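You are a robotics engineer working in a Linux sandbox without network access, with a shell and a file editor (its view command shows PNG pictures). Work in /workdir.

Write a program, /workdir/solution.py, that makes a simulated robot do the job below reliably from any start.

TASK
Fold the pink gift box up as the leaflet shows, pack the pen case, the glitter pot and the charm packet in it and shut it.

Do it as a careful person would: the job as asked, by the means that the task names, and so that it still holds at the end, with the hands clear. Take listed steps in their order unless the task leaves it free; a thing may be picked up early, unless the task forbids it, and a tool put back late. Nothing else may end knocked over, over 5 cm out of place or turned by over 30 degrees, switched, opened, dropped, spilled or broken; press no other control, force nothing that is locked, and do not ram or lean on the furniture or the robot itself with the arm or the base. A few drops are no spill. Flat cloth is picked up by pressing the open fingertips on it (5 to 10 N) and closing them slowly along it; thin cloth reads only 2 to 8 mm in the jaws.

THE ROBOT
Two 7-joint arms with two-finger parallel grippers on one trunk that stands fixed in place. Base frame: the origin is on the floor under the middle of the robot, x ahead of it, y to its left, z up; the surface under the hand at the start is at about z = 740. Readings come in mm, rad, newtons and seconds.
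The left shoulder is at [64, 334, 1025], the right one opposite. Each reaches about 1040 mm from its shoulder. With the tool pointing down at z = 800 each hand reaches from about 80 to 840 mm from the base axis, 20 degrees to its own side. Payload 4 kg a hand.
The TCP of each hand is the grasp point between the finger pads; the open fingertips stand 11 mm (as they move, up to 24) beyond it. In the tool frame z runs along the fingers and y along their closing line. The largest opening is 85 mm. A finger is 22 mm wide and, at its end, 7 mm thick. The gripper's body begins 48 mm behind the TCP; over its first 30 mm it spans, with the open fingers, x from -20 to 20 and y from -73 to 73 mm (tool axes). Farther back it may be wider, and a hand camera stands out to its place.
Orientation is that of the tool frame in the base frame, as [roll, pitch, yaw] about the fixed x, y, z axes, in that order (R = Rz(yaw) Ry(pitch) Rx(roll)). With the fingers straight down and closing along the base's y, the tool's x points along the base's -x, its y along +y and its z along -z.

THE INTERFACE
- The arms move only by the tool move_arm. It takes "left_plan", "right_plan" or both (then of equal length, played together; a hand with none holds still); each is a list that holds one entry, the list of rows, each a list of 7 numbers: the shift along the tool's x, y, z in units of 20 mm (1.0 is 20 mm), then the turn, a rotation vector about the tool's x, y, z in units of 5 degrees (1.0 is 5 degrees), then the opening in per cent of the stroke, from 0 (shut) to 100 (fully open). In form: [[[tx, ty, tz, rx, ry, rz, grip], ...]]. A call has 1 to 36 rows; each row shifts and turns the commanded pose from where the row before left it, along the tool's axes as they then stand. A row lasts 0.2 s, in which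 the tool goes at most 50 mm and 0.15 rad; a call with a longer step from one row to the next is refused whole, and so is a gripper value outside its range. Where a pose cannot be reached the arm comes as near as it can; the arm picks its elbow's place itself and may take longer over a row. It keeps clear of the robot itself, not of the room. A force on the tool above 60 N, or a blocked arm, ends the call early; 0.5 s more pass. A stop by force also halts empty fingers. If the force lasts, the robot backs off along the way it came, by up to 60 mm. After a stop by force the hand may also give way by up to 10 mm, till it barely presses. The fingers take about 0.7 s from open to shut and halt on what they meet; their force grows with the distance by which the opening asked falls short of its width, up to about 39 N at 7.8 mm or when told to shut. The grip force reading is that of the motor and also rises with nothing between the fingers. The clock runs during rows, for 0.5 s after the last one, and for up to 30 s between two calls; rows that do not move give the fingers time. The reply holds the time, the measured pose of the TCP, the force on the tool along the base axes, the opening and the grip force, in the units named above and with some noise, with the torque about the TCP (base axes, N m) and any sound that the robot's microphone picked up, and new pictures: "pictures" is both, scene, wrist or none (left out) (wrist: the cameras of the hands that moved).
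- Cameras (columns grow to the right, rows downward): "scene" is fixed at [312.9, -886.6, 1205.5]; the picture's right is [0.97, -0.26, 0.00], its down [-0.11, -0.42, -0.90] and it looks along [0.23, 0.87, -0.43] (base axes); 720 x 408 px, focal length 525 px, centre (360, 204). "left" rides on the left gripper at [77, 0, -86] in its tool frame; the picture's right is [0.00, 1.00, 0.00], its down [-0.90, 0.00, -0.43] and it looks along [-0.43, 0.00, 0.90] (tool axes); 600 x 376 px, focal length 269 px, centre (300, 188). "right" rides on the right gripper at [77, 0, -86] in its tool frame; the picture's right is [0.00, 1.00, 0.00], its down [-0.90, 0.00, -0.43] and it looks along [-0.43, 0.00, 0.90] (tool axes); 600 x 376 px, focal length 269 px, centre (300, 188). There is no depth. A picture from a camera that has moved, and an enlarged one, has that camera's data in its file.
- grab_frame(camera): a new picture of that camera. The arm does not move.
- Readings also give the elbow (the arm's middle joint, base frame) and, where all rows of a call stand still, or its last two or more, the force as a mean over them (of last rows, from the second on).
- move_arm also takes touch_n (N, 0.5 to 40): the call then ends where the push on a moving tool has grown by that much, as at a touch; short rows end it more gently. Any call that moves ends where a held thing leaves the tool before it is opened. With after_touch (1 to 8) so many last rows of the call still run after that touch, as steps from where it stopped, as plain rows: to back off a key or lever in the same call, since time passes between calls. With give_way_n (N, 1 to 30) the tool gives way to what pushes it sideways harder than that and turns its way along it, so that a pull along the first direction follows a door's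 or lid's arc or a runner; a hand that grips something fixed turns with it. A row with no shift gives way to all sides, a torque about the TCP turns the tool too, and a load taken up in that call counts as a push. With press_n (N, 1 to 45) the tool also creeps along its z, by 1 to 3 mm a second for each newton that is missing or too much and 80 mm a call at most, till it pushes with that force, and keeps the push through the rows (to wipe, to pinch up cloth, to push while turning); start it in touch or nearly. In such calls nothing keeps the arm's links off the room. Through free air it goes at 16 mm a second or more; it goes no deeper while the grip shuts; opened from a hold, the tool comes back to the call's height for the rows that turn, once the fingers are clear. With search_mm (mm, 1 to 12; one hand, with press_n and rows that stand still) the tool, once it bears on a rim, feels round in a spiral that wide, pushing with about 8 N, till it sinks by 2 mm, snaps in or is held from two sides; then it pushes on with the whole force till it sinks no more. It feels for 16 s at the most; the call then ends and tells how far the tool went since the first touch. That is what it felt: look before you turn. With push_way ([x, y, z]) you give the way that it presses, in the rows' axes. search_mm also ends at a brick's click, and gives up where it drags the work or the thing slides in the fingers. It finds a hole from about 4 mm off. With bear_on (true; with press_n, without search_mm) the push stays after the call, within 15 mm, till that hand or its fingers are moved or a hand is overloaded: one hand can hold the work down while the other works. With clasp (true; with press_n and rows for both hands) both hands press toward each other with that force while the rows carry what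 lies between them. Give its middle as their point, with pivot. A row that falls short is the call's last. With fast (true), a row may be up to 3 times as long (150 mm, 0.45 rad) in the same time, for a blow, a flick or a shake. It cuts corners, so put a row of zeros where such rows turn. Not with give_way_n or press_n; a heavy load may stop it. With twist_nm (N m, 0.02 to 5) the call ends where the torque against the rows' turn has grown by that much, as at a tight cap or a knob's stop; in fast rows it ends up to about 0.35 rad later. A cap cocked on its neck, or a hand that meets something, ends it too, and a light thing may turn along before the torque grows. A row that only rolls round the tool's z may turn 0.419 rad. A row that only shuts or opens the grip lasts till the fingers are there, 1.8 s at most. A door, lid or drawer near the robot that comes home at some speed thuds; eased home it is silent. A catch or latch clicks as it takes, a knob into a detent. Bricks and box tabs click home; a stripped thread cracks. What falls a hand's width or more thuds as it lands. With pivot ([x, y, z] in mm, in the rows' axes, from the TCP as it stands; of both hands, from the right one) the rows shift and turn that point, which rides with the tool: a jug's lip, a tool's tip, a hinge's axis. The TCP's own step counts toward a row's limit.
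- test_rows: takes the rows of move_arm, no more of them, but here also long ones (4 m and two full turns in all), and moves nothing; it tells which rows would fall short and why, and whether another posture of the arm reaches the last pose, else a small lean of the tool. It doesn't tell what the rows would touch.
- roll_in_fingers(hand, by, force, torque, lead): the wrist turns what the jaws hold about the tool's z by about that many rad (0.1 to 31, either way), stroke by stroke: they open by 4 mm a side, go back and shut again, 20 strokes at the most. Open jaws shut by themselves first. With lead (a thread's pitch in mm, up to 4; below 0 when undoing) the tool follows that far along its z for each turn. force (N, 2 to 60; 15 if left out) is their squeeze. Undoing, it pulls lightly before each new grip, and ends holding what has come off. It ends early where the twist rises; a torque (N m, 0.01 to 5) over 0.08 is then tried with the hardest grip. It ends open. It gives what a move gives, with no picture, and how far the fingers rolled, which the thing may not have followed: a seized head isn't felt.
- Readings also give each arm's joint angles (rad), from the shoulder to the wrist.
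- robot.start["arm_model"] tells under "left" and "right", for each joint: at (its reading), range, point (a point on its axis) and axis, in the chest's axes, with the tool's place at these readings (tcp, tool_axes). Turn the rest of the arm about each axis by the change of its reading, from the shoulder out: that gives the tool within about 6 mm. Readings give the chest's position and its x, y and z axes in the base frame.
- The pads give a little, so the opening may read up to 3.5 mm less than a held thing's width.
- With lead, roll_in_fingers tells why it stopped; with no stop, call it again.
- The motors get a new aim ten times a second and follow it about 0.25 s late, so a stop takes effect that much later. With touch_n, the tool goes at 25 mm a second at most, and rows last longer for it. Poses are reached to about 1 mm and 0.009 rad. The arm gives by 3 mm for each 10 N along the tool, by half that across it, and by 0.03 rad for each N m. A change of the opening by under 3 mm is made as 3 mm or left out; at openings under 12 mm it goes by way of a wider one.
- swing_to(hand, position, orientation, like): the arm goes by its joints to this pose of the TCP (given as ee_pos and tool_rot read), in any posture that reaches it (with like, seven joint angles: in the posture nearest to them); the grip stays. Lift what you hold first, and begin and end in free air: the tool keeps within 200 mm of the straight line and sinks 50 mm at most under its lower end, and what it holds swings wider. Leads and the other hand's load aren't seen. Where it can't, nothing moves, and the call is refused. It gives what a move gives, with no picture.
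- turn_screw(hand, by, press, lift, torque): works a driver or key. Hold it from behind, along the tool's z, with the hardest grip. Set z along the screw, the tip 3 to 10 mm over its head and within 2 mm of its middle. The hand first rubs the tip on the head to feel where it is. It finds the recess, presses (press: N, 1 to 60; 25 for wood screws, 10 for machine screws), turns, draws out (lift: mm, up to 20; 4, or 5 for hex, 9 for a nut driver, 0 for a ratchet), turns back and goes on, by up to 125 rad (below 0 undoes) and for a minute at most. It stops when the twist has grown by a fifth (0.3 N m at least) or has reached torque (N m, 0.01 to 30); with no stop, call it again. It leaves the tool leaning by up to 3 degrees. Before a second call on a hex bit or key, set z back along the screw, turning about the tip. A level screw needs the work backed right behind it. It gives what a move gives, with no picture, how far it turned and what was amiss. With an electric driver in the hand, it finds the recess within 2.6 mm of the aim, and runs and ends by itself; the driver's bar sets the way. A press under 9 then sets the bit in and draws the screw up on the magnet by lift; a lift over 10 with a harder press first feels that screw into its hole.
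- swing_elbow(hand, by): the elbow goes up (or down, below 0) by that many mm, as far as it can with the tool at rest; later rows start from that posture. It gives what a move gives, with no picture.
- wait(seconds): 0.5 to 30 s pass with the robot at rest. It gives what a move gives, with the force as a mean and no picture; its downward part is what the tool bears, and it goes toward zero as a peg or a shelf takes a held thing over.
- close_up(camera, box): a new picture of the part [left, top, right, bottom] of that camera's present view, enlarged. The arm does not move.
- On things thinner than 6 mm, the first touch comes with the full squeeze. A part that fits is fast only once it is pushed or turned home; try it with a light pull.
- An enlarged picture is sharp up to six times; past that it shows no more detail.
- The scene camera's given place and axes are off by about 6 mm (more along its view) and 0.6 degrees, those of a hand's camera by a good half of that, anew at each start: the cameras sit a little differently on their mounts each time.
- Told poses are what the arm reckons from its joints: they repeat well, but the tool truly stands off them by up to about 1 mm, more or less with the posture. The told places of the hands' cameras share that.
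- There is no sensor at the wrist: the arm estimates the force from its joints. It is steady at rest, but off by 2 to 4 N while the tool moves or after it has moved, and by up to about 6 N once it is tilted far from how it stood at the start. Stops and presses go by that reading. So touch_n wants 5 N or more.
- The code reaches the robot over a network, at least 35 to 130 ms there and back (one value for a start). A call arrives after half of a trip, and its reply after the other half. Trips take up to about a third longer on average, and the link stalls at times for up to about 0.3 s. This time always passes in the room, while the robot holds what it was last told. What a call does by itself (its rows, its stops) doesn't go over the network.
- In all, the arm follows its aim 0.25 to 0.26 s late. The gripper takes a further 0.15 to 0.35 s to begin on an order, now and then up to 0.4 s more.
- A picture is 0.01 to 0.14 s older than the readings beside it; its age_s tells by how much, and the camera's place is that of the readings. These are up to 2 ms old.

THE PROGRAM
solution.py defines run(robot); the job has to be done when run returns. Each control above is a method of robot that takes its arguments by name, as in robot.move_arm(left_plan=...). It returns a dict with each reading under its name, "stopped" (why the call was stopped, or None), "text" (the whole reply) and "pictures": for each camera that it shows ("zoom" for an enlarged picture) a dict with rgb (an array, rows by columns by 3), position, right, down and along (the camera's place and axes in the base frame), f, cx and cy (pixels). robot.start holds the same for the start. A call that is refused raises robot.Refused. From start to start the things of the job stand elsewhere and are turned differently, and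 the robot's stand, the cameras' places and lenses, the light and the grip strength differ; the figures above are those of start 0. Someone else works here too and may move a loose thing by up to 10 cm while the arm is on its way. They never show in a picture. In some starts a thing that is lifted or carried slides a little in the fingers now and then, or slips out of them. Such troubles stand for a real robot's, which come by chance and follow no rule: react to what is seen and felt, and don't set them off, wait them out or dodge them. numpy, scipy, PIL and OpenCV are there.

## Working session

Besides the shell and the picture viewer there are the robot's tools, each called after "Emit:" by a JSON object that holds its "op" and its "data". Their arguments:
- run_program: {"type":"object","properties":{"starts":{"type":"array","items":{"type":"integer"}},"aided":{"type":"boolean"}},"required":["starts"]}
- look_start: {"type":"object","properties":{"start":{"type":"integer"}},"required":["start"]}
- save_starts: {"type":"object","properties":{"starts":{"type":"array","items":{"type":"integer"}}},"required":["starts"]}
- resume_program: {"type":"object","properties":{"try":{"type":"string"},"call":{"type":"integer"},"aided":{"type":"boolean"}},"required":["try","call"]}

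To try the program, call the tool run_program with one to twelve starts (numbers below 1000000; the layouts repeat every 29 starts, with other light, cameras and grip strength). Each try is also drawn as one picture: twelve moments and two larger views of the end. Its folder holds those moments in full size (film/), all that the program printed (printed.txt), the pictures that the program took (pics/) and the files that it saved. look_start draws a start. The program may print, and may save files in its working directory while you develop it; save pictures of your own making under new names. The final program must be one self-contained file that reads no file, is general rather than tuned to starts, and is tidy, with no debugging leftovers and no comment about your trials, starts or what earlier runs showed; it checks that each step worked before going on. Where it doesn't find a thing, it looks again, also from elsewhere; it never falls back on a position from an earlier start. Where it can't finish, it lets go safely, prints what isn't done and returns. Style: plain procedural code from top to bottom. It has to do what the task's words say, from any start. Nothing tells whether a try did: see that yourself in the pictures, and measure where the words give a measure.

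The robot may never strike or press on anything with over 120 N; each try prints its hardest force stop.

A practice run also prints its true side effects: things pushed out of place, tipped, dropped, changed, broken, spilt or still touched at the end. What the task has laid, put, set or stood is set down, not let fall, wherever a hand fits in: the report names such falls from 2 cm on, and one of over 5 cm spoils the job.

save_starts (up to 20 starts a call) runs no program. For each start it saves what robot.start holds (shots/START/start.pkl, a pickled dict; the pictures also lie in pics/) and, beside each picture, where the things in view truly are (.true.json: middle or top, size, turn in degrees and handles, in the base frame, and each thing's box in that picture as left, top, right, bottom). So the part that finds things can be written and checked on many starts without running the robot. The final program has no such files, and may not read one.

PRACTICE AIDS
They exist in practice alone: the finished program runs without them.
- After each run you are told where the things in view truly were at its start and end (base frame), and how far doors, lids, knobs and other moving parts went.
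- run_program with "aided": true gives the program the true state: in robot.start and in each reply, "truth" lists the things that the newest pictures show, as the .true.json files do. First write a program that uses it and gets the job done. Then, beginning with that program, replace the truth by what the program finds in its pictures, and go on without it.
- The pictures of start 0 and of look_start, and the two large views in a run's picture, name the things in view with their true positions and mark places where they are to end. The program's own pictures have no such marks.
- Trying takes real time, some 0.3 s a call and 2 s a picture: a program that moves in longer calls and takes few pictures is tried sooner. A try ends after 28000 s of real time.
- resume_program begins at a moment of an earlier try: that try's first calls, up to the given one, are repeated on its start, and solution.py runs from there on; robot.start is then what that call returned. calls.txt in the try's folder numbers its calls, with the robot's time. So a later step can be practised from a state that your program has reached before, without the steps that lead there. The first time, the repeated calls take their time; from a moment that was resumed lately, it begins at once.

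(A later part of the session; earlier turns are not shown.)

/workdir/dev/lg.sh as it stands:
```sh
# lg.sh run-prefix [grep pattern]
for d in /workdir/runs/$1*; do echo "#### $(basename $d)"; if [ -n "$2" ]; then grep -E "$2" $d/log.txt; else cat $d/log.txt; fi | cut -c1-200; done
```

Emit:
{"op": "run_program", "data": {"starts": [0,1,4,6,8,9,10,11,12,13], "aided": true}}

```text
start 0: the program ran to its end; ended at 996 s after 423 calls; force stops 1, the hardest at 60 N; side effects: none; picture: runs/054_start0/film.png
truly, at the start (base frame, mm): pink gift box middle [453.0, -145.0, 741.0], turned -104.0 degrees; pen case middle [521.0, 144.0, 749.0], turned -24.0 degrees; pink gift box inside top [455.0, -145.0, 743.0], turned -104.0 degrees; glitter pot middle [384.0, -390.0, 750.0], turned -68.0 degrees; charm packet middle [494.0, -411.0, 749.0], turned -113.0 degrees; pink gift box left front ear middle [382.0, -8.0, 741.0], turned to -0.0 degrees (shut 90.0, open 0.0); pink gift box front wall middle [355.0, -120.0, 741.0], turned to -0.0 degrees (shut 90.0, open 0.0); pink gift box wall top middle [329.0, -113.0, 741.0], turned to -0.0 degrees (shut 90.0, open 0.0); pink gift box left side middle [482.0, -33.0, 741.0], turned to 0.0 degrees (shut 90.0, open 0.0); pink gift box inner wall middle [303.0, -106.0, 741.0], turned to 0.0 degrees (shut 90.0, open 0.0); pink gift box left back ear middle [579.0, -58.0, 741.0], turned to 0.0 degrees (shut 90.0, open 0.0); pink gift box right front ear middle [325.0, -231.0, 741.0], turned to -0.0 degrees (shut 90.0, open 0.0); pink gift box back wall middle [551.0, -170.0, 741.0], turned to -0.0 degrees (shut 90.0, open 0.0); pink gift box right side middle [424.0, -257.0, 741.0], turned to 0.0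 degrees (shut 90.0, open 0.0); pink gift box right back ear middle [522.0, -282.0, 741.0], turned to 0.0 degrees (shut 90.0, open 0.0); pink gift box right lid wing middle [620.0, -296.0, 741.0], turned to 0.0 degrees (shut 90.0, open 0.0)
truly, at the end (base frame, mm): pink gift box right lid wing middle [421.0, -232.0, 768.0], turned to 94.6 degrees (shut 90.0, open 0.0); pink gift box left lid wing middle [422.0, -60.0, 768.0], turned to 89.7 degrees (shut 90.0, open 0.0); pink gift box right side middle [416.0, -237.0, 766.0], turned to 91.4 degrees (shut 90.0, open 0.0); pink gift box left side middle [417.0, -55.0, 766.0], turned to 90.0 degrees (shut 90.0, open 0.0); pink gift box lid middle [423.0, -147.0, 786.0], turned to 95.0 degrees (shut 90.0, open 0.0); pink gift box wall top middle [343.0, -146.0, 789.0], turned to 91.6 degrees (shut 90.0, open 0.0); pink gift box inner wall middle [347.0, -146.0, 766.0], turned to 87.5 degrees (shut 90.0, open 0.0); pink gift box lid flap middle [351.0, -146.0, 764.0], turned to 84.6 degrees (shut 90.0, open 0.0); pink gift box back wall middle [494.0, -147.0, 766.0], turned to 87.5 degrees (shut 90.0, open 0.0); pink gift box front wall middle [339.0, -146.0, 766.0], turned to 89.4 degrees (shut 90.0, open 0.0)
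truly, parts that move: pink gift box left front ear turns from 90 (shut) to 0 (open) degrees: -0 at the start, -77.8 to 98.8 on the way, 89.6 at the end; pink gift box front wall turns from 90 (shut) to 0 (open) degrees: -0 at the start, -0 to 91.5 on the way, 89.4 at the end; pink gift box wall top turns from 90 (shut) to 0 (open) degrees: -0 at the start, -0 to 97.8 on the way, 91.6 at the end; pink gift box left side turns from 90 (shut) to 0 (open) degrees: 0 at the start, -0.1 to 160.6 on the way, 90 at the end; pink gift box inner wall turns from 90 (shut) to 0 (open) degrees: 0 at the start, 0 to 109.5 on the way, 87.5 at the end; pink gift box left back ear turns from 90 (shut) to 0 (open) degrees: 0 at the start, -77.7 to 159.9 on the way, 89.5 at the end; pink gift box right front ear turns from 90 (shut) to 0 (open) degrees: -0 at the start, -78.9 to 165.6 on the way, 89.6 at the end; pink gift box back wall turns from 90 (shut) to 0 (open) degrees: -0 at the start, -0.2 to 90.6 on the way, 87.5 at the end

start 1: the program ran to its end; ended at 1013 s after 425 calls; force stops 0; side effects: none; picture: runs/054_start1/film.png
truly, at the start (base frame, mm): pink gift box middle [554.0, -119.0, 741.0], turned -126.0 degrees; pen case middle [566.0, 242.0, 749.0], turned 111.0 degrees; pink gift box inside top [556.0, -120.0, 743.0], turned -126.0 degrees; glitter pot middle [425.0, -336.0, 750.0], turned -88.0 degrees; charm packet middle [525.0, -341.0, 749.0], turned -82.0 degrees; pink gift box left front ear middle [539.0, 35.0, 741.0], turned to -0.0 degrees (shut 90.0, open 0.0); pink gift box left side middle [622.0, -25.0, 741.0], turned to 0.0 degrees (shut 90.0, open 0.0); pink gift box inner wall middle [429.0, -28.0, 741.0],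 turned to 0.0 degrees (shut 90.0, open 0.0); pink gift box wall top middle [450.0, -44.0, 741.0], turned to -0.0 degrees (shut 90.0, open 0.0); pink gift box front wall middle [473.0, -60.0, 741.0], turned to -0.0 degrees (shut 90.0, open 0.0); pink gift box right back ear middle [568.0, -271.0, 741.0], turned to 0.0 degrees (shut 90.0, open 0.0); pink gift box right lid wing middle [655.0, -321.0, 741.0], turned to 0.0 degrees (shut 90.0, open 0.0); pink gift box right side middle [487.0, -213.0, 741.0], turned to 0.0 degrees (shut 90.0, open 0.0); pink gift box left back ear middle [703.0, -84.0, 741.0], turned to 0.0 degrees (shut 90.0, open 0.0); pink gift box back wall middle [636.0, -178.0, 741.0], turned to -0.0 degrees (shut 90.0, open 0.0); pink gift box right front ear middle [404.0, -153.0, 741.0], turned to -0.0 degrees (shut 90.0, open 0.0)
truly, at the end (base frame, mm): pink gift box right lid wing middle [414.0, -201.0, 769.0], turned to 93.4 degrees (shut 90.0, open 0.0); pink gift box left lid wing middle [414.0, -29.0, 769.0], turned to 90.0 degrees (shut 90.0, open 0.0); pink gift box right side middle [410.0, -207.0, 766.0], turned to 90.9 degrees (shut 90.0, open 0.0); pink gift box left side middle [409.0, -25.0, 766.0], turned to 91.4 degrees (shut 90.0, open 0.0); pink gift box lid middle [416.0, -116.0, 787.0], turned to 94.5 degrees (shut 90.0, open 0.0); pink gift box wall top middle [336.0, -116.0, 789.0], turned to 91.3 degrees (shut 90.0, open 0.0); pink gift box inner wall middle [340.0, -116.0, 766.0], turned to 87.9 degrees (shut 90.0, open 0.0); pink gift box back wall middle [487.0, -115.0, 766.0], turned to 87.5 degrees (shut 90.0, open 0.0); pink gift box front wall middle [332.0, -116.0, 766.0], turned to 89.4 degrees (shut 90.0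, open 0.0)
truly, parts that move: pink gift box left front ear turns from 90 (shut) to 0 (open) degrees: -0 at the start, -76.7 to 163.4 on the way, 89.6 at the end; pink gift box left side turns from 90 (shut) to 0 (open) degrees: 0 at the start, -0.1 to 160.2 on the way, 91.4 at the end; pink gift box inner wall turns from 90 (shut) to 0 (open) degrees: 0 at the start, 0 to 110.5 on the way, 87.9 at the end; pink gift box wall top turns from 90 (shut) to 0 (open) degrees: -0 at the start, -0 to 97.9 on the way, 91.3 at the end; pink gift box front wall turns from 90 (shut) to 0 (open) degrees: -0 at the start, -0 to 91.1 on the way, 89.4 at the end; pink gift box right back ear turns from 90 (shut) to 0 (open) degrees: 0 at the start, -78 to 156 on the way, 89.5 at the end; pink gift box right lid wing turns from 90 (shut) to 0 (open) degrees: 0 at the start, 0 to 156.8 on the way, 93.4 at the end; pink gift box right side turns from 90 (shut) to 0 (open) degrees: 0 at the start, -0.1 to 160.6 on the way, 90.9 at the end

start 4: the program ran to its end; ended at 974 s after 403 calls; force stops 0; side effects: none; picture: runs/054_start4/film.png
truly, at the start (base frame, mm): pink gift box middle [472.0, 29.0, 741.0], turned -73.0 degrees; pen case middle [482.0, 355.0, 749.0], turned -17.0 degrees; pink gift box inside top [473.0, 29.0, 743.0], turned -73.0 degrees; glitter pot middle [391.0, -180.0, 750.0], turned -102.0 degrees; charm packet middle [504.0, -225.0, 749.0], turned -102.0 degrees; pink gift box left back ear middle [534.0, 168.0, 741.0], turned to 0.0 degrees (shut 90.0, open 0.0); pink gift box left side middle [438.0, 140.0, 741.0], turned to 0.0 degrees (shut 90.0, open 0.0); pink gift box left lid wing middle [632.0, 187.0, 741.0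], turned to 0.0 degrees (shut 90.0, open 0.0); pink gift box back wall middle [568.0, 58.0, 741.0], turned to -0.0 degrees (shut 90.0, open 0.0); pink gift box right front ear middle [407.0, -111.0, 741.0], turned to -0.0 degrees (shut 90.0, open 0.0); pink gift box right side middle [505.0, -82.0, 741.0], turned to 0.0 degrees (shut 90.0, open 0.0); pink gift box left front ear middle [340.0, 110.0, 741.0], turned to -0.0 degrees (shut 90.0, open 0.0); pink gift box lid middle [660.0, 85.0, 741.0], turned to 0.0 degrees (shut 90.0, open 0.0); pink gift box right back ear middle [601.0, -53.0, 741.0], turned to 0.0 degrees (shut 90.0, open 0.0); pink gift box front wall middle [375.0, 0.0, 741.0], turned to -0.0 degrees (shut 90.0, open 0.0); pink gift box lid flap middle [747.0, 112.0, 741.0], turned to 0.0 degrees (shut 90.0, open 0.0)
truly, at the end (base frame, mm): pink gift box middle [413.0, 39.0, 741.0], turned -90.0 degrees; pink gift box left lid wing middle [418.0, 125.0, 769.0], turned to 93.5 degrees (shut 90.0, open 0.0); pink gift box right lid wing middle [417.0, -48.0, 768.0], turned to 90.4 degrees (shut 90.0, open 0.0); pink gift box left side middle [414.0, 130.0, 766.0], turned to 91.0 degrees (shut 90.0, open 0.0); pink gift box right side middle [413.0, -52.0, 766.0], turned to 91.0 degrees (shut 90.0, open 0.0); pink gift box lid middle [420.0, 39.0, 787.0], turned to 94.5 degrees (shut 90.0, open 0.0); pink gift box wall top middle [340.0, 39.0, 789.0], turned to 91.5 degrees (shut 90.0, open 0.0); pink gift box inner wall middle [343.0, 39.0, 766.0], turned to 87.7 degrees (shut 90.0, open 0.0); pink gift box back wall middle [491.0, 38.0, 766.0], turned to 87.5 degrees (shut 90.0, open 0.0); pink gift box front wall middle [336.0, 39.0, 766.0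], turned to 89.4 degrees (shut 90.0, open 0.0)
truly, parts that move: pink gift box left back ear turns from 90 (shut) to 0 (open) degrees: 0 at the start, -78.3 to 158.2 on the way, 89.5 at the end; pink gift box left side turns from 90 (shut) to 0 (open) degrees: 0 at the start, -0.1 to 160.7 on the way, 91 at the end; pink gift box left lid wing turns from 90 (shut) to 0 (open) degrees: 0 at the start, 0 to 157.1 on the way, 93.5 at the end; pink gift box back wall turns from 90 (shut) to 0 (open) degrees: -0 at the start, -0.2 to 90.6 on the way, 87.5 at the end; pink gift box right front ear turns from 90 (shut) to 0 (open) degrees: -0 at the start, -78.3 to 159.6 on the way, 89.6 at the end; pink gift box right side turns from 90 (shut) to 0 (open) degrees: 0 at the start, -0.1 to 160.7 on the way, 91 at the end; pink gift box left front ear turns from 90 (shut) to 0 (open) degrees: -0 at the start, -78.4 to 159.6 on the way, 89.6 at the end; pink gift box lid turns from 90 (shut) to 0 (open) degrees: 0 at the start, -6.9 to 94.5 on the way, 94.5 at the end

start 6: the program ran to its end; ended at 1001 s after 413 calls; force stops 0; side effects: none; picture: runs/054_start6/film.png
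truly, at the start (base frame, mm): pink gift box middle [594.0, 44.0, 741.0], turned -114.0 degrees; pen case middle [573.0, 338.0, 749.0], turned -44.0 degrees; pink gift box inside top [595.0, 43.0, 743.0], turned -114.0 degrees; glitter pot middle [467.0, -228.0, 750.0], turned -118.0 degrees; charm packet middle [594.0, -262.0, 749.0], turned -88.0 degrees; pink gift box left front ear middle [546.0, 191.0, 741.0], turned to -0.0 degrees (shut 90.0, open 0.0); pink gift box inner wall middle [451.0, 106.0, 741.0], turned to 0.0 degrees (shut 90.0, open 0.0); pink gift box wall top middle [476.0, 95.0, 741.0], turned to -0.0 degrees (shut 90.0, open 0.0); pink gift box front wall middle [501.0, 84.0, 741.0], turned to -0.0 degrees (shut 90.0, open 0.0); pink gift box left side middle [640.0, 150.0, 741.0], turned to 0.0 degrees (shut 90.0, open 0.0); pink gift box right side middle [547.0, -62.0, 741.0], turned to 0.0 degrees (shut 90.0, open 0.0); pink gift box right back ear middle [639.0, -102.0, 741.0], turned to 0.0 degrees (shut 90.0, open 0.0); pink gift box right front ear middle [453.0, -21.0, 741.0], turned to -0.0 degrees (shut 90.0, open 0.0); pink gift box right lid wing middle [734.0, -132.0, 741.0], turned to 0.0 degrees (shut 90.0, open 0.0); pink gift box left back ear middle [732.0, 110.0, 741.0], turned to 0.0 degrees (shut 90.0, open 0.0); pink gift box back wall middle [686.0, 4.0, 741.0], turned to -0.0 degrees (shut 90.0, open 0.0)
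truly, at the end (base frame, mm): pink gift box left lid wing middle [430.0, 129.0, 768.0], turned to 94.4 degrees (shut 90.0, open 0.0); pink gift box right lid wing middle [434.0, -43.0, 768.0], turned to 90.1 degrees (shut 90.0, open 0.0); pink gift box left side middle [425.0, 135.0, 766.0], turned to 90.5 degrees (shut 90.0, open 0.0); pink gift box right side middle [429.0, -47.0, 766.0], turned to 91.4 degrees (shut 90.0, open 0.0); pink gift box lid middle [434.0, 44.0, 787.0], turned to 94.6 degrees (shut 90.0, open 0.0); pink gift box wall top middle [354.0, 42.0, 789.0], turned to 91.5 degrees (shut 90.0, open 0.0); pink gift box lid flap middle [362.0, 42.0, 765.0], turned to 85.1 degrees (shut 90.0, open 0.0); pink gift box inner wall middle [358.0, 42.0, 766.0], turned to 87.7 degrees (shut 90.0, open 0.0); pink gift box back wall middle [505.0, 45.0, 766.0], turned to 87.5 degrees (shut 90.0, open 0.0); pink gift box front wall middle [351.0, 42.0, 766.0], turned to 89.4 degrees (shut 90.0, open 0.0)
truly, parts that move: pink gift box left front ear turns from 90 (shut) to 0 (open) degrees: -0 at the start, -77.6 to 157.6 on the way, 89.6 at the end; pink gift box inner wall turns from 90 (shut) to 0 (open) degrees: 0 at the start, -0.1 to 108.9 on the way, 87.7 at the end; pink gift box wall top turns from 90 (shut) to 0 (open) degrees: -0 at the start, -0 to 97.9 on the way, 91.5 at the end; pink gift box front wall turns from 90 (shut) to 0 (open) degrees: -0 at the start, -0 to 91.1 on the way, 89.4 at the end; pink gift box left side turns from 90 (shut) to 0 (open) degrees: 0 at the start, -0.2 to 160.5 on the way, 90.5 at the end; pink gift box right side turns from 90 (shut) to 0 (open) degrees: 0 at the start, -0.2 to 160.3 on the way, 91.4 at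 the end; pink gift box right back ear turns from 90 (shut) to 0 (open) degrees: 0 at the start, -76.7 to 159 on the way, 90.3 at the end; pink gift box right front ear turns from 90 (shut) to 0 (open) degrees: -0 at the start, -76.8 to 166.3 on the way, 89.6 at the end

start 8: the program ran to its end; ended at 1241 s after 538 calls; force stops 0; side effects: none; picture: runs/054_start8/film.png
truly, at the start (base frame, mm): pink gift box middle [469.0, -149.0, 741.0], turned -109.0 degrees; pen case middle [497.0, 142.0, 749.0], turned 52.0 degrees; pink gift box inside top [470.0, -149.0, 743.0], turned -109.0 degrees; glitter pot middle [380.0, -391.0, 750.0], turned -57.0 degrees; charm packet middle [473.0, -405.0, 749.0], turned -92.0 degrees; pink gift box left front ear middle [410.0, -6.0, 741.0], turned to -0.0 degrees (shut 90.0, open 0.0); pink gift box left side middle [507.0, -40.0, 741.0], turned to 0.0 degrees (shut 90.0, open 0.0); pink gift box front wall middle [374.0, -115.0, 741.0], turned to -0.0 degrees (shut 90.0, open 0.0); pink gift box wall top middle [348.0, -106.0, 741.0], turned to -0.0 degrees (shut 90.0, open 0.0); pink gift box left back ear middle [602.0, -73.0, 741.0], turned to 0.0 degrees (shut 90.0, open 0.0); pink gift box inner wall middle [322.0, -98.0, 741.0], turned to 0.0 degrees (shut 90.0, open 0.0); pink gift box back wall middle [564.0, -182.0, 741.0], turned to -0.0 degrees (shut 90.0, open 0.0); folded purple t-shirt middle [780.0, -579.0, 771.0], turned -89.0 degrees; pink gift box left lid wing middle [692.0, -115.0, 741.0], turned to 0.0 degrees (shut 90.0, open 0.0); pink gift box right front ear middle [334.0, -224.0, 741.0], turned to -0.0 degrees (shut 90.0, open 0.0); pink gift box right back ear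 middle [525.0, -291.0, 741.0], turned to 0.0 degrees (shut 90.0, open 0.0)
truly, at the end (base frame, mm): pink gift box middle [418.0, -149.0, 741.0], turned -91.0 degrees; pen case middle [497.0, 142.0, 749.0], turned 52.0 degrees; pink gift box inside top [420.0, -149.0, 743.0], turned -91.0 degrees; glitter pot middle [380.0, -391.0, 750.0], turned -57.0 degrees; charm packet middle [473.0, -405.0, 749.0], turned -92.0 degrees; pink gift box right lid wing middle [569.0, -237.0, 840.0], turned to 94.7 degrees (shut 90.0, open 0.0); pink gift box left lid wing middle [572.0, -64.0, 840.0], turned to 90.2 degrees (shut 90.0, open 0.0); pink gift box lid flap middle [629.0, -152.0, 893.0], turned to 54.8 degrees (shut 90.0, open 0.0); pink gift box lid middle [581.0, -151.0, 824.0], turned to 0.3 degrees (shut 90.0, open 0.0); pink gift box right back ear middle [488.0, -214.0, 765.0], turned to 93.8 degrees (shut 90.0, open 0.0); pink gift box left back ear middle [490.0, -86.0, 765.0], turned to 94.3 degrees (shut 90.0, open 0.0); pink gift box left side middle [419.0, -57.0, 766.0], turned to 91.0 degrees (shut 90.0, open 0.0); pink gift box right side middle [416.0, -239.0, 766.0], turned to 91.5 degrees (shut 90.0, open 0.0); pink gift box back wall middle [512.0, -150.0, 758.0], turned to 43.6 degrees (shut 90.0, open 0.0); pink gift box wall top middle [344.0, -147.0, 789.0], turned to 92.1 degrees (shut 90.0, open 0.0); pink gift box inner wall middle [348.0, -147.0, 766.0], turned to 87.1 degrees (shut 90.0, open 0.0)
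truly, parts that move: pink gift box left front ear turns from 90 (shut) to 0 (open) degrees: -0 at the start, -77.2 to 158 on the way, 89.6 at the end; pink gift box left side turns from 90 (shut) to 0 (open) degrees: 0 at the start, -0.1 to 160.4 on the way, 91 at the end; pink gift box front wall turns from 90 (shut) to 0 (open) degrees: -0 at the start, -0 to 91 on the way, 89.4 at the end; pink gift box wall top turns from 90 (shut) to 0 (open) degrees: -0 at the start, -0 to 97.9 on the way, 92.1 at the end; pink gift box left back ear turns from 90 (shut) to 0 (open) degrees: 0 at the start, -77.2 to 159.5 on the way, 94.3 at the end; pink gift box inner wall turns from 90 (shut) to 0 (open) degrees: 0 at the start, 0 to 108.5 on the way, 87.1 at the end; pink gift box back wall turns from 90 (shut) to 0 (open) degrees: -0 at the start, -0.2 to 73.9 on the way, 43.6 at the end; pink gift box left lid wing turns from 90 (shut) to 0 (open) degrees: 0 at the start, 0 to 152.1 on the way, 90.2 at the end

start 9: the program ran to its end; ended at 1030 s after 427 calls; force stops 0; side effects: none; picture: runs/054_start9/film.png
truly, at the start (base frame, mm): pink gift box middle [450.0, 100.0, 741.0], turned -54.0 degrees; pen case middle [421.0, 348.0, 749.0], turned -72.0 degrees; pink gift box inside top [452.0, 101.0, 743.0], turned -54.0 degrees; glitter pot middle [417.0, -193.0, 750.0], turned -94.0 degrees; charm packet middle [542.0, -189.0, 749.0], turned -79.0 degrees; pink gift box right front ear middle [434.0, -54.0, 741.0], turned to -0.0 degrees (shut 90.0, open 0.0); pink gift box left back ear middle [465.0, 252.0, 741.0], turned to 0.0 degrees (shut 90.0, open 0.0); pink gift box right side middle [518.0, 6.0, 741.0], turned to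 0.0 degrees (shut 90.0, open 0.0); pink gift box left lid wing middle [551.0, 301.0, 741.0], turned to 0.0 degrees (shut 90.0, open 0.0); pink gift box back wall middle [532.0, 158.0, 741.0], turned to -0.0 degrees (shut 90.0, open 0.0); pink gift box left side middle [383.0, 194.0, 741.0], turned to 0.0 degrees (shut 90.0, open 0.0); pink gift box lid middle [610.0, 214.0, 741.0], turned to 0.0 degrees (shut 90.0, open 0.0); pink gift box wall top middle [346.0, 25.0, 741.0], turned to -0.0 degrees (shut 90.0, open 0.0); pink gift box inner wall middle [324.0, 10.0, 741.0], turned to -0.0 degrees (shut 90.0, open 0.0); pink gift box front wall middle [368.0, 41.0, 741.0], turned to -0.0 degrees (shut 90.0, open 0.0); pink gift box right back ear middle [599.0, 64.0, 741.0], turned to 0.0 degrees (shut 90.0, open 0.0)
truly, at the end (base frame, mm): pink gift box right lid wing middle [409.0, 13.0, 770.0], turned to 89.8 degrees (shut 90.0, open 0.0); pink gift box left lid wing middle [408.0, 186.0, 770.0], turned to 92.0 degrees (shut 90.0, open 0.0); pink gift box right side middle [404.0, 9.0, 766.0], turned to 91.4 degrees (shut 90.0, open 0.0); pink gift box left side middle [404.0, 191.0, 766.0], turned to 91.2 degrees (shut 90.0, open 0.0); pink gift box lid middle [411.0, 100.0, 788.0], turned to 93.4 degrees (shut 90.0, open 0.0); pink gift box wall top middle [330.0, 99.0, 789.0], turned to 91.7 degrees (shut 90.0, open 0.0); pink gift box lid flap middle [339.0, 99.0, 768.0], turned to 86.2 degrees (shut 90.0, open 0.0); pink gift box inner wall middle [334.0, 99.0, 766.0], turned to 87.4 degrees (shut 90.0, open 0.0); pink gift box front wall middle [327.0, 99.0, 766.0], turned to 89.4 degrees (shut 90.0, open 0.0); pink gift box back wall middle [482.0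, 100.0, 766.0], turned to 87.4 degrees (shut 90.0, open 0.0)
truly, parts that move: pink gift box right front ear turns from 90 (shut) to 0 (open) degrees: -0 at the start, -77.2 to 167.6 on the way, 89.6 at the end; pink gift box left back ear turns from 90 (shut) to 0 (open) degrees: 0 at the start, -77.4 to 158.2 on the way, 89.5 at the end; pink gift box right side turns from 90 (shut) to 0 (open) degrees: 0 at the start, -0.3 to 160.4 on the way, 91.4 at the end; pink gift box left lid wing turns from 90 (shut) to 0 (open) degrees: 0 at the start, 0 to 154.6 on the way, 92 at the end; pink gift box back wall turns from 90 (shut) to 0 (open) degrees: -0 at the start, -0.3 to 90.6 on the way, 87.4 at the end; pink gift box left side turns from 90 (shut) to 0 (open) degrees: 0 at the start, -0.2 to 160.4 on the way, 91.2 at the end; pink gift box lid turns from 90 (shut) to 0 (open) degrees: 0 at the start, -6.4 to 93.4 on the way, 93.4 at the end; pink gift box wall top turns from 90 (shut) to 0 (open) degrees: -0 at the start, -0 to 94.1 on the way, 91.7 at the end

start 10: the program ran to its end; ended at 991 s after 402 calls; force stops 0; side effects: none; picture: runs/054_start10/film.png
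truly, at the start (base frame, mm): pink gift box middle [450.0, 78.0, 741.0], turned -105.0 degrees; pen case middle [478.0, 390.0, 749.0], turned -48.0 degrees; pink gift box inside top [452.0, 78.0, 743.0], turned -105.0 degrees; glitter pot middle [395.0, -187.0, 750.0], turned -80.0 degrees; charm packet middle [491.0, -214.0, 749.0], turned -99.0 degrees; pink gift box right back ear middle [518.0, -58.0, 741.0], turned to 0.0 degrees (shut 90.0, open 0.0); pink gift box right lid wing middle [617.0, -74.0, 741.0], turned to 0.0 degrees (shut 90.0, open 0.0); pink gift box right side middle [421.0, -33.0, 741.0], turned to 0.0 degrees (shut 90.0, open 0.0); pink gift box left side middle [479.0, 190.0, 741.0], turned to 0.0 degrees (shut 90.0, open 0.0); pink gift box left front ear middle [380.0, 216.0, 741.0], turned to -0.0 degrees (shut 90.0, open 0.0); pink gift box left back ear middle [576.0, 165.0, 741.0], turned to 0.0 degrees (shut 90.0, open 0.0); pink gift box back wall middle [548.0, 53.0, 741.0], turned to -0.0 degrees (shut 90.0, open 0.0); pink gift box lid middle [640.0, 29.0, 741.0], turned to 0.0 degrees (shut 90.0, open 0.0); pink gift box right front ear middle [322.0, -8.0, 741.0], turned to -0.0 degrees (shut 90.0, open 0.0); pink gift box front wall middle [353.0, 104.0, 741.0], turned to -0.0 degrees (shut 90.0, open 0.0); pink gift box wall top middle [326.0, 111.0, 741.0], turned to -0.0 degrees (shut 90.0, open 0.0)
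truly, at the end (base frame, mm): pink gift box middle [416.0, 80.0, 741.0], turned -89.0 degrees; pink gift box right lid wing middle [422.0, -7.0, 769.0], turned to 89.8 degrees (shut 90.0, open 0.0); pink gift box left lid wing middle [419.0, 166.0, 769.0], turned to 93.4 degrees (shut 90.0, open 0.0); pink gift box right side middle [417.0, -11.0, 766.0], turned to 91.4 degrees (shut 90.0, open 0.0); pink gift box left side middle [414.0, 170.0, 766.0], turned to 91.4 degrees (shut 90.0, open 0.0); pink gift box lid middle [423.0, 80.0, 787.0], turned to 94.5 degrees (shut 90.0, open 0.0); pink gift box wall top middle [342.0, 78.0, 789.0], turned to 91.8 degrees (shut 90.0, open 0.0); pink gift box lid flap middle [351.0, 78.0, 765.0], turned to 85.2 degrees (shut 90.0, open 0.0); pink gift box inner wall middle [346.0, 78.0, 766.0], turned to 87.3 degrees (shut 90.0, open 0.0); pink gift box front wall middle [339.0, 78.0, 766.0], turned to 89.4 degrees (shut 90.0, open 0.0); pink gift box back wall middle [493.0, 81.0, 766.0], turned to 87.5 degrees (shut 90.0, open 0.0)
truly, parts that move: pink gift box right back ear turns from 90 (shut) to 0 (open) degrees: 0 at the start, -78.3 to 157.5 on the way, 89.8 at the end; pink gift box right lid wing turns from 90 (shut) to 0 (open) degrees: 0 at the start, 0 to 156.6 on the way, 89.8 at the end; pink gift box right side turns from 90 (shut) to 0 (open) degrees: 0 at the start, -0.1 to 160.7 on the way, 91.4 at the end; pink gift box left side turns from 90 (shut) to 0 (open) degrees: 0 at the start, -0.1 to 160.8 on the way, 91.4 at the end; pink gift box left front ear turns from 90 (shut) to 0 (open) degrees: -0 at the start, -78.4 to 161.2 on the way, 89.6 at the end; pink gift box left back ear turns from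 90 (shut) to 0 (open) degrees: 0 at the start, -78.4 to 160.5 on the way, 89.5 at the end; pink gift box back wall turns from 90 (shut) to 0 (open) degrees: -0 at the start, -0.2 to 90.6 on the way, 87.5 at the end; pink gift box lid turns from 90 (shut) to 0 (open) degrees: 0 at the start, -6.9 to 94.5 on the way, 94.5 at the end

start 11: the program ran to its end; ended at 982 s after 443 calls; force stops 0; side effects: none; picture: runs/054_start11/film.png
truly, at the start (base frame, mm): pink gift box middle [394.0, -50.0, 741.0], turned -101.0 degrees; pen case middle [343.0, 191.0, 749.0], turned -143.0 degrees; pink gift box inside top [396.0, -51.0, 743.0], turned -101.0 degrees; glitter pot middle [369.0, -388.0, 750.0], turned -101.0 degrees; charm packet middle [449.0, -416.0, 749.0], turned -107.0 degrees; pink gift box left side middle [416.0, 63.0, 741.0], turned to 0.0 degrees (shut 90.0, open 0.0); pink gift box front wall middle [295.0, -31.0, 741.0], turned to -0.0 degrees (shut 90.0, open 0.0); pink gift box left front ear middle [315.0, 83.0, 741.0], turned to -0.0 degrees (shut 90.0, open 0.0); pink gift box wall top middle [268.0, -26.0, 741.0], turned to -0.0 degrees (shut 90.0, open 0.0); folded purple t-shirt middle [730.0, -579.0, 771.0], turned -89.0 degrees; pink gift box inner wall middle [242.0, -21.0, 741.0], turned to 0.0 degrees (shut 90.0, open 0.0); pink gift box back wall middle [493.0, -69.0, 741.0], turned to -0.0 degrees (shut 90.0, open 0.0); pink gift box left back ear middle [514.0, 44.0, 741.0], turned to 0.0 degrees (shut 90.0, open 0.0); folded purple t-shirt middle [740.0, -575.0, 750.0], turned -91.0 degrees; pink gift box right side middle [372.0, -164.0, 741.0], turned to 0.0 degrees (shut 90.0, open 0.0);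 pink gift box right front ear middle [272.0, -144.0, 741.0], turned to -0.0 degrees (shut 90.0, open 0.0)
truly, at the end (base frame, mm): pink gift box middle [368.0, -76.0, 741.0], turned -90.0 degrees; pen case middle [413.0, -79.0, 752.0], turned 180.0 degrees; pink gift box inside top [370.0, -76.0, 743.0], turned -90.0 degrees; glitter pot middle [345.0, -19.0, 753.0], turned -96.0 degrees; charm packet middle [449.0, -416.0, 749.0], turned -107.0 degrees; pink gift box right lid wing middle [524.0, -162.0, 837.0], turned to 93.9 degrees (shut 90.0, open 0.0); pink gift box left lid wing middle [524.0, 11.0, 837.0], turned to 90.1 degrees (shut 90.0, open 0.0); pink gift box lid flap middle [586.0, -76.0, 888.0], turned to 51.5 degrees (shut 90.0, open 0.0); pink gift box lid middle [534.0, -76.0, 821.0], turned to -0.1 degrees (shut 90.0, open 0.0); pink gift box right back ear middle [440.0, -140.0, 765.0], turned to 91.8 degrees (shut 90.0, open 0.0); pink gift box left back ear middle [440.0, -12.0, 765.0], turned to 93.6 degrees (shut 90.0, open 0.0); pink gift box right side middle [368.0, -167.0, 766.0], turned to 91.5 degrees (shut 90.0, open 0.0); pink gift box left side middle [368.0, 16.0, 766.0], turned to 90.8 degrees (shut 90.0, open 0.0); pink gift box back wall middle [463.0, -76.0, 758.0], turned to 41.7 degrees (shut 90.0, open 0.0); pink gift box wall top middle [295.0, -76.0, 789.0], turned to 92.0 degrees (shut 90.0, open 0.0); pink gift box inner wall middle [298.0, -76.0, 766.0], turned to 87.2 degrees (shut 90.0, open 0.0)
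truly, parts that move: pink gift box left side turns from 90 (shut) to 0 (open) degrees: 0 at the start, -0.1 to 160.5 on the way, 90.8 at the end; pink gift box front wall turns from 90 (shut) to 0 (open) degrees: -0 at the start, -0 to 91.3 on the way, 89.4 at the end; pink gift box left front ear turns from 90 (shut) to 0 (open) degrees: -0 at the start, -77.7 to 160.5 on the way, 89.6 at the end; pink gift box wall top turns from 90 (shut) to 0 (open) degrees: -0 at the start, -0 to 94 on the way, 92 at the end; pink gift box inner wall turns from 90 (shut) to 0 (open) degrees: 0 at the start, 0 to 108.8 on the way, 87.2 at the end; pink gift box back wall turns from 90 (shut) to 0 (open) degrees: -0 at the start, -0.4 to 71.3 on the way, 41.7 at the end; pink gift box left back ear turns from 90 (shut) to 0 (open) degrees: 0 at the start, -77.7 to 158.5 on the way, 93.6 at the end; pink gift box right side turns from 90 (shut) to 0 (open) degrees: 0 at the start, -0.1 to 161.1 on the way, 91.5 at the end

start 12: the program ran to its end; ended at 962 s after 394 calls; force stops 0; side effects: none; picture: runs/054_start12/film.png
truly, at the start (base frame, mm): pink gift box middle [439.0, -52.0, 741.0], turned -94.0 degrees; pen case middle [464.0, 223.0, 749.0], turned -73.0 degrees; pink gift box inside top [441.0, -52.0, 743.0], turned -94.0 degrees; glitter pot middle [401.0, -352.0, 750.0], turned -89.0 degrees; charm packet middle [472.0, -328.0, 749.0], turned -71.0 degrees; pink gift box left side middle [448.0, 63.0, 741.0], turned to 0.0 degrees (shut 90.0, open 0.0); pink gift box left back ear middle [547.0, 56.0, 741.0], turned to 0.0 degrees (shut 90.0, open 0.0); pink gift box left front ear middle [345.0, 70.0, 741.0], turned to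 -0.0 degrees (shut 90.0, open 0.0); pink gift box back wall middle [540.0, -60.0, 741.0], turned to -0.0 degrees (shut 90.0, open 0.0); pink gift box front wall middle [339.0, -45.0, 741.0], turned to -0.0 degrees (shut 90.0, open 0.0); pink gift box wall top middle [311.0, -43.0, 741.0], turned to -0.0 degrees (shut 90.0, open 0.0); pink gift box left lid wing middle [646.0, 38.0, 741.0], turned to 0.0 degrees (shut 90.0, open 0.0); pink gift box inner wall middle [284.0, -41.0, 741.0], turned to 0.0 degrees (shut 90.0, open 0.0); pink gift box lid middle [635.0, -67.0, 741.0], turned to 0.0 degrees (shut 90.0, open 0.0); pink gift box right back ear middle [531.0, -175.0, 741.0], turned to 0.0 degrees (shut 90.0, open 0.0); pink gift box right side middle [431.0, -168.0, 741.0], turned to 0.0 degrees (shut 90.0, open 0.0)
truly, at the end (base frame, mm): pink gift box left lid wing middle [413.0, 36.0, 769.0], turned to 90.6 degrees (shut 90.0, open 0.0); pink gift box right lid wing middle [413.0, -137.0, 769.0], turned to 92.6 degrees (shut 90.0, open 0.0); pink gift box left side middle [408.0, 40.0, 766.0], turned to 91.4 degrees (shut 90.0, open 0.0); pink gift box right side middle [408.0, -142.0, 766.0], turned to 91.4 degrees (shut 90.0, open 0.0); pink gift box lid middle [415.0, -51.0, 787.0], turned to 94.5 degrees (shut 90.0, open 0.0); pink gift box wall top middle [335.0, -51.0, 789.0], turned to 92.0 degrees (shut 90.0, open 0.0); pink gift box inner wall middle [338.0, -51.0, 766.0], turned to 87.2 degrees (shut 90.0, open 0.0); pink gift box back wall middle [486.0, -51.0, 766.0], turned to 87.6 degrees (shut 90.0, open 0.0); pink gift box front wall middle [331.0, -51.0, 766.0], turned to 89.4 degrees (shut 90.0, open 0.0)
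truly, parts that move: pink gift box left side turns from 90 (shut) to 0 (open) degrees: 0 at the start, 0 to 160.6 on the way, 91.4 at the end; pink gift box left back ear turns from 90 (shut) to 0 (open) degrees: 0 at the start, -78 to 158.9 on the way, 90.5 at the end; pink gift box left front ear turns from 90 (shut) to 0 (open) degrees: -0 at the start, -78 to 159.9 on the way, 89.6 at the end; pink gift box back wall turns from 90 (shut) to 0 (open) degrees: -0 at the start, -0.5 to 90.6 on the way, 87.6 at the end; pink gift box front wall turns from 90 (shut) to 0 (open) degrees: -0 at the start, -0 to 91.2 on the way, 89.4 at the end; pink gift box wall top turns from 90 (shut) to 0 (open) degrees: -0 at the start, -0 to 98.1 on the way, 92 at the end; pink gift box left lid wing turns from 90 (shut) to 0 (open) degrees: 0 at the start, 0 to 157.7 on the way, 90.6 at the end; pink gift box inner wall turns from 90 (shut) to 0 (open) degrees: 0 at the start, 0 to 102.9 on the way, 87.2 at the end

start 13: the program ran to its end; ended at 1016 s after 410 calls; force stops 0; side effects: none; picture: runs/054_start13/film.png
truly, at the start (base frame, mm): pink gift box middle [433.0, 1.0, 741.0], turned -103.0 degrees; pen case middle [350.0, 359.0, 749.0], turned 175.0 degrees; pink gift box inside top [434.0, 0.0, 743.0], turned -103.0 degrees; glitter pot middle [336.0, -205.0, 750.0], turned -76.0 degrees; charm packet middle [428.0, -223.0, 749.0], turned -77.0 degrees; pink gift box right back ear middle [504.0, -135.0, 741.0], turned to 0.0 degrees (shut 90.0, open 0.0); pink gift box right lid wing middle [603.0, -147.0, 741.0], turned to 0.0 degrees (shut 90.0, open 0.0); pink gift box right side middle [406.0, -112.0, 741.0], turned to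 0.0 degrees (shut 90.0, open 0.0); pink gift box left side middle [459.0, 113.0, 741.0], turned to 0.0 degrees (shut 90.0, open 0.0); pink gift box left front ear middle [359.0, 137.0, 741.0], turned to -0.0 degrees (shut 90.0, open 0.0); pink gift box left back ear middle [557.0, 90.0, 741.0], turned to 0.0 degrees (shut 90.0, open 0.0); pink gift box back wall middle [531.0, -22.0, 741.0], turned to -0.0 degrees (shut 90.0, open 0.0); pink gift box right front ear middle [307.0, -88.0, 741.0], turned to -0.0 degrees (shut 90.0, open 0.0); pink gift box lid middle [624.0, -44.0, 741.0], turned to 0.0 degrees (shut 90.0, open 0.0); folded purple t-shirt middle [730.0, -379.0, 771.0], turned -89.0 degrees; folded purple t-shirt middle [740.0, -375.0, 750.0], turned -91.0 degrees
truly, at the end (base frame, mm): pink gift box left lid wing middle [409.0, 96.0, 769.0], turned to 93.6 degrees (shut 90.0, open 0.0); pink gift box right lid wing middle [411.0, -77.0, 769.0], turned to 90.2 degrees (shut 90.0, open 0.0); pink gift box left side middle [405.0, 101.0, 766.0], turned to 91.4 degrees (shut 90.0, open 0.0); pink gift box right side middle [406.0, -81.0, 766.0], turned to 91.4 degrees (shut 90.0, open 0.0); pink gift box lid middle [412.0, 10.0, 787.0], turned to 94.5 degrees (shut 90.0, open 0.0); pink gift box wall top middle [332.0, 10.0, 789.0], turned to 91.2 degrees (shut 90.0, open 0.0); pink gift box inner wall middle [336.0, 10.0, 766.0], turned to 88.0 degrees (shut 90.0, open 0.0); pink gift box back wall middle [483.0, 11.0, 766.0], turned to 87.5 degrees (shut 90.0, open 0.0); pink gift box front wall middle [329.0, 10.0, 766.0], turned to 89.4 degrees (shut 90.0, open 0.0)
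truly, parts that move: pink gift box right back ear turns from 90 (shut) to 0 (open) degrees: 0 at the start, -78.7 to 159.2 on the way, 89.7 at the end; pink gift box right lid wing turns from 90 (shut) to 0 (open) degrees: 0 at the start, 0 to 157.2 on the way, 90.2 at the end; pink gift box right side turns from 90 (shut) to 0 (open) degrees: 0 at the start, -0.1 to 160.9 on the way, 91.4 at the end; pink gift box left side turns from 90 (shut) to 0 (open) degrees: 0 at the start, -0.1 to 160.8 on the way, 91.4 at the end; pink gift box left front ear turns from 90 (shut) to 0 (open) degrees: -0 at the start, -78.7 to 160.7 on the way, 89.6 at the end; pink gift box left back ear turns from 90 (shut) to 0 (open) degrees: 0 at the start, -78.7 to 156.5 on the way, 89.5 at the end; pink gift box back wall turns from 90 (shut) to 0 (open) degrees: -0 at the start, -0.2 to 90.6 on the way, 87.5 at the end; pink gift box right front ear turns from 90 (shut) to 0 (open) degrees: -0 at the start, -78.7 to 160.3 on the way, 89.6 at the end
```

```bash
cd /workdir; bash dev/lg.sh 054 '^[a-zN]|BAD|NONE|held thing|trouble'
```

```text
#### 054_start0
fold the left side and its ears: a move ended early: stopped in row 15 (right hand): the force on the tool passed its limit at 60 N (the readings are from after the stop); the commanded pose is now th
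   s1 trouble t=246 16.0 -10.0 -1 {'LFE': 92.0, 'LS': 87.1, 'LBE': -44.3, 'RFE': 97.3, 'RS': 88.7, 'RBE': 93.1} F [-1.  0.  0.] [-2.  0.  2.] w
   TEXT stopped in row 13 (left hand): the held thing left the tool; the commanded pose is now the measured one
  v40 glitter pot NONE
  v41 glitter pot NONE
#### 054_start1
fold the left side and its ears: the box has been moved
   s1 trouble t=267 -0.0 0.0 0 {'LFE': 96.8, 'LS': 82.7, 'RBE': 92.0, 'RS': 87.7, 'LBE': -42.9, 'RFE': 93.9} F [-1.  0. -1.] [ 7. -7. 34.] w
#### 054_start10
  v37 glitter pot NONE
#### 054_start11
   TEXT stopped in row 1 (right hand): the held thing left the tool; the commanded pose is now the measured one
pack the glitter pot: a move ended early: stopped in row 2 (right hand): the force on the tool changed by as much as was asked; the commanded pose now lies on the row's line, as far along as the tool 
   s1 trouble t=806 -1.0 -1.0 0 {'BW': 42.0, 'LLW': 90.1, 'RLW': 93.9, 'LF': 51.5} F [-0. -0.  0.] [0. 2. 2.] w 35.6/0
  v37 glitter pot NONE
  v38 glitter pot NONE
pack the glitter pot: a move ended early: stopped in row 1 (right hand): the force on the tool changed by as much as was asked; the commanded pose now lies on the row's line, as far along as the tool 
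   s2 trouble t=853 -1.0 -1.0 0 {} F [-0.  1. -0.] [ 2. -1.  2.] w 66.4/0
  v42 glitter pot NONE
  v44 glitter pot NONE
  v46 glitter pot NONE
  v48 glitter pot NONE
pack the glitter pot: the glitter pot does not keep its place
   s3 trouble t=909 -1.0 -1.0 0 {} F [-1.  0. -0.] [ 2.  1. -2.] w
  v51 glitter pot NONE
  v53 glitter pot NONE
  v55 glitter pot NONE
  v57 glitter pot NONE
pack the glitter pot: the glitter pot does not keep its place
   s4 trouble t=966 -1.0 -1.0 0 {} F [-1. -0. -1.] [ 1.  3. -2.] w
Not done: could not pack the glitter pot
   s5 trouble t=979 -1.0 -1.0 0 {} F [-1. -0. -2.] [ 1.  1. -0.] w
#### 054_start12
  v32 glitter pot NONE
  v37 glitter pot NONE
  v38 glitter pot NONE
#### 054_start13
#### 054_start4
  v37 glitter pot NONE
#### 054_start6
   TEXT stopped in row 13 (right hand): the held thing left the tool; the commanded pose is now the measured one
  v30 pen case NONE
  v39 glitter pot NONE
#### 054_start8
   TEXT stopped in row 13 (left hand): the held thing left the tool; the commanded pose is now the measured one
  v30 pen case NONE
  v31 pen case NONE
  v33 pen case NONE
  v34 pen case NONE
  v35 pen case NONE
  v37 pen case NONE
  v38 pen case NONE
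  v39 pen case NONE
  v41 pen case NONE
  v42 pen case NONE
  v43 pen case NONE
pack the pen case: the pen case does not keep its place
   s1 trouble t=826 1.0 -0.0 0 {'BW': 43.6, 'LLW': 90.2, 'RLW': 94.7, 'LF': 54.8} F [-0. -1.  1.] [-2. -0.  1.] w
  v46 pen case NONE
  v47 pen case NONE
  v48 pen case NONE
  v50 pen case NONE
  v51 pen case NONE
  v52 pen case NONE
  v54 pen case NONE
  v55 pen case NONE
  v56 pen case NONE
  v58 pen case NONE
  v59 pen case NONE
  v60 pen case NONE
  v61 pen case NONE
  v62 pen case NONE
  v63 pen case NONE
  v64 pen case NONE
  v65 pen case NONE
  v66 pen case NONE
  v67 pen case NONE
  v68 pen case NONE
  v69 pen case NONE
  v70 pen case NONE
pack the pen case: the pen case is not to be found
   s2 trouble t=991 1.0 -0.0 0 {} F [-1.  2.  1.] [-3.  1.  0.] w
  v72 pen case NONE
  v73 pen case NONE
  v75 pen case NONE
  v76 pen case NONE
  v77 pen case NONE
  v78 pen case NONE
  v79 pen case NONE
  v80 pen case NONE
  v81 pen case NONE
  v82 pen case NONE
  v83 pen case NONE
  v84 pen case NONE
  v85 pen case NONE
  v86 pen case NONE
  v87 pen case NONE
pack the pen case: the pen case is not to be found
   s3 trouble t=1109 1.0 -1.0 0 {} F [-1.  1.  0.] [-1. -0.  1.] w
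  v89 pen case NONE
  v90 pen case NONE
  v91 pen case NONE
  v93 pen case NONE
  v94 pen case NONE
  v95 pen case NONE
  v97 pen case NONE
  v98 pen case NONE
  v99 pen case NONE
  v101 pen case NONE
  v102 pen case NONE
  v103 pen case NONE
pack the pen case: the pen case does not keep its place
   s4 trouble t=1227 1.0 -1.0 0 {} F [-1. -0.  1.] [0. 1. 2.] w
Not done: could not pack the pen case
   s5 trouble t=1238 1.0 -1.0 0 {} F [-1.  1.  0.] [-2. -0.  0.] w
#### 054_start9
fold the right side and its ears: the box has been moved
   s1 trouble t=162 0.0 1.0 -1 {'RFE': 99.4, 'RS': 82.7, 'RBE': -43.5} F [ 9.  8. 34.] [ 0.  1. -0.] w
   TEXT stopped in row 13 (right hand): the held thing left the tool; the commanded pose is now the measured one
```

```bash
cd /workdir
grep -E "pen|== pack" runs/054_start8/log.txt | head -12 | cut -c1-150; sed -n '/== pack the glitter/,/v44/p' runs/054_start11/log.txt | cut -c1-170; cat dev/item.py; python3 dev/item.py 054_start8:30 054_start8:31 054_start8:33
```

```text
  v2 pen case (496,141,-38) err -0.7 -0.9 0.2 z=749 tilt=0
== pack the pen case t=727.7 ['pen case']
  v30 pen case NONE
  v31 pen case NONE
  v32 pen case (497,141,-38) err 0.0 -1.1 -0.3 z=749 tilt=0
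  v33 pen case NONE
  v34 pen case NONE
  v35 pen case NONE
  v36 pen case (488,149,-38) err -9.0 7.0 0.4 z=749 tilt=0
  v37 pen case NONE
  v38 pen case NONE
  v39 pen case NONE
== pack the glitter pot t=765.9 ['glitter pot']
  v34 glitter pot (371,-388,0) err 1.7 0.0 11.0 z=750 tilt=0
   gripped glitter pot 43.2 lean 0
  v35 t=799 n=1 ok (370,-75,0.1) err [1.2 0.8 0.4]
   TEXT stopped in row 1 (right hand): the held thing left the tool; the commanded pose is now the measured one
pack the glitter pot: a move ended early: stopped in row 2 (right hand): the force on the tool changed by as much as was asked; the commanded pose now lies on the row's l
   s1 trouble t=806 -1.0 -1.0 0 {'BW': 42.0, 'LLW': 90.1, 'RLW': 93.9, 'LF': 51.5} F [-0. -0.  0.] [0. 2. 2.] w 35.6/0
  v36 t=817 n=2 ok (370,-75,-0.2) err [0.8 0.3 0.1]
  v37 glitter pot NONE
  v38 glitter pot NONE
  v39 glitter pot (345,-15,0) err -1.3 4.5 6.0 z=753 tilt=0
  v40 glitter pot (346,-19,0) err -0.4 -0.2 6.0 z=753 tilt=0
pack the glitter pot: a move ended early: stopped in row 1 (right hand): the force on the tool changed by as much as was asked; the commanded pose now lies on the row's l
   s2 trouble t=853 -1.0 -1.0 0 {} F [-0.  1. -0.] [ 2. -1.  2.] w 66.4/0
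  v41 t=866 n=2 ok (369,-75,0.0) err [0.8 0.7 0.1] WT=76/92
  v42 glitter pot NONE
  v43 glitter pot (343,-17,0) err -1.8 2.4 6.0 z=753 tilt=0
  v44 glitter pot NONE
exec(open('/workdir/dev/off.py').read())
ims=[]
for a in sys.argv[1:]:
    run,n=a.split(':'); d=rec(run,int(n)); name=d['name']; col,corners=ITEMS[name]; t=d['T'][name]
    r=spot_item(name,d['near'],max(80,d['reach']),d['views'])
    ts={'x':t['centre'][0],'y':t['centre'][1],'yaw':t['yaw']+90*(name[0]=='p')}
    print(a,name,r and np.array([r['x']-ts['x'],r['y']-ts['y']]),'true likeness',item_likeness(name,ts,[item_view(v,col) for v in d['views']]))
    for v in d['views']:
        iv=item_view(v,col); e=cv2.applyColorMap(np.uint8((iv['evidence']+1)*127),cv2.COLORMAP_JET); im=v['bgr'].copy()
        draw(e,v,[place(r or ts,corners)]); c=np.clip(project(v,place(ts,[[0,0,10]]))[0].astype(int),[100,125],[500,251])
        ims+=[x[c[1]-125:c[1]+125,c[0]-100:c[0]+100] for x in(im,e)]
sheet(ims,8,1)
054_start8:30 pen case None true likeness 0.0
054_start8:31 pen case None true likeness 0.0
054_start8:33 pen case None true likeness 0.0
```

View /workdir/pics/a.png

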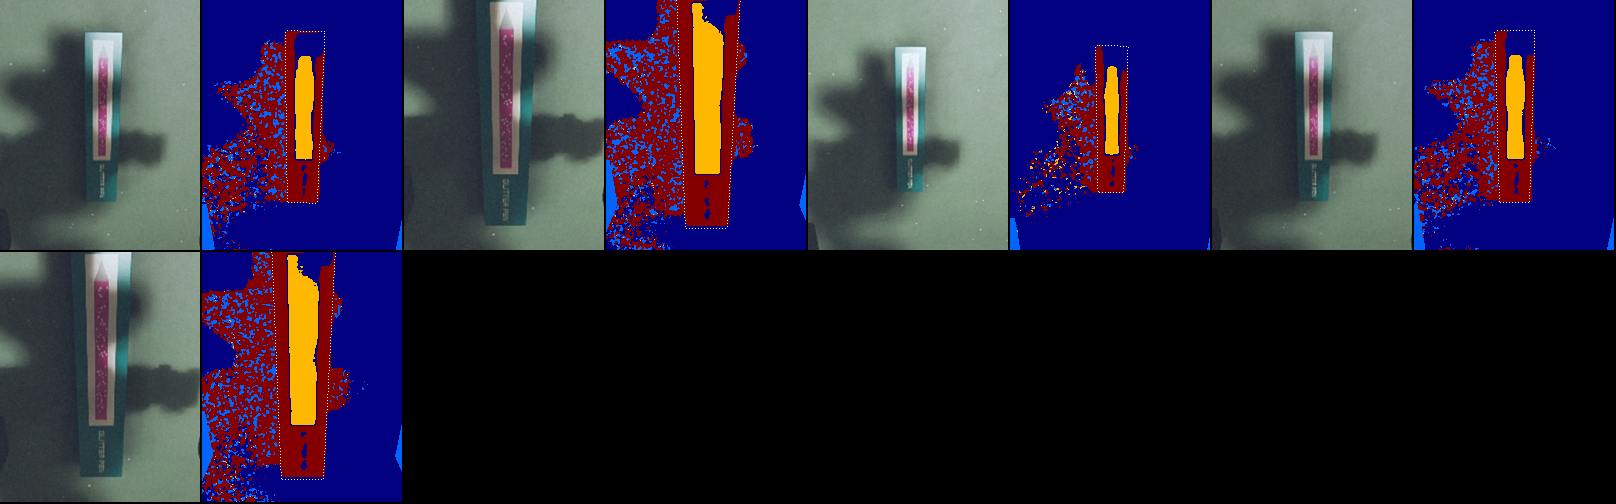

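```bash
cd /workdir && python3 dev/item.py 054_start11:42 054_start11:37 054_start12:32 054_start12:37 054_start4:37 054_start0:40 054_start6:30
```

```text
054_start11:42 glitter pot None true likeness 0.0
054_start11:37 glitter pot None true likeness 0.0
054_start12:32 glitter pot None true likeness 0.0
054_start12:37 glitter pot None true likeness 0.0
054_start4:37 glitter pot None true likeness 1.4185532426467993
054_start0:40 glitter pot None true likeness 0.0
054_start6:30 pen case None true likeness 0.0
```

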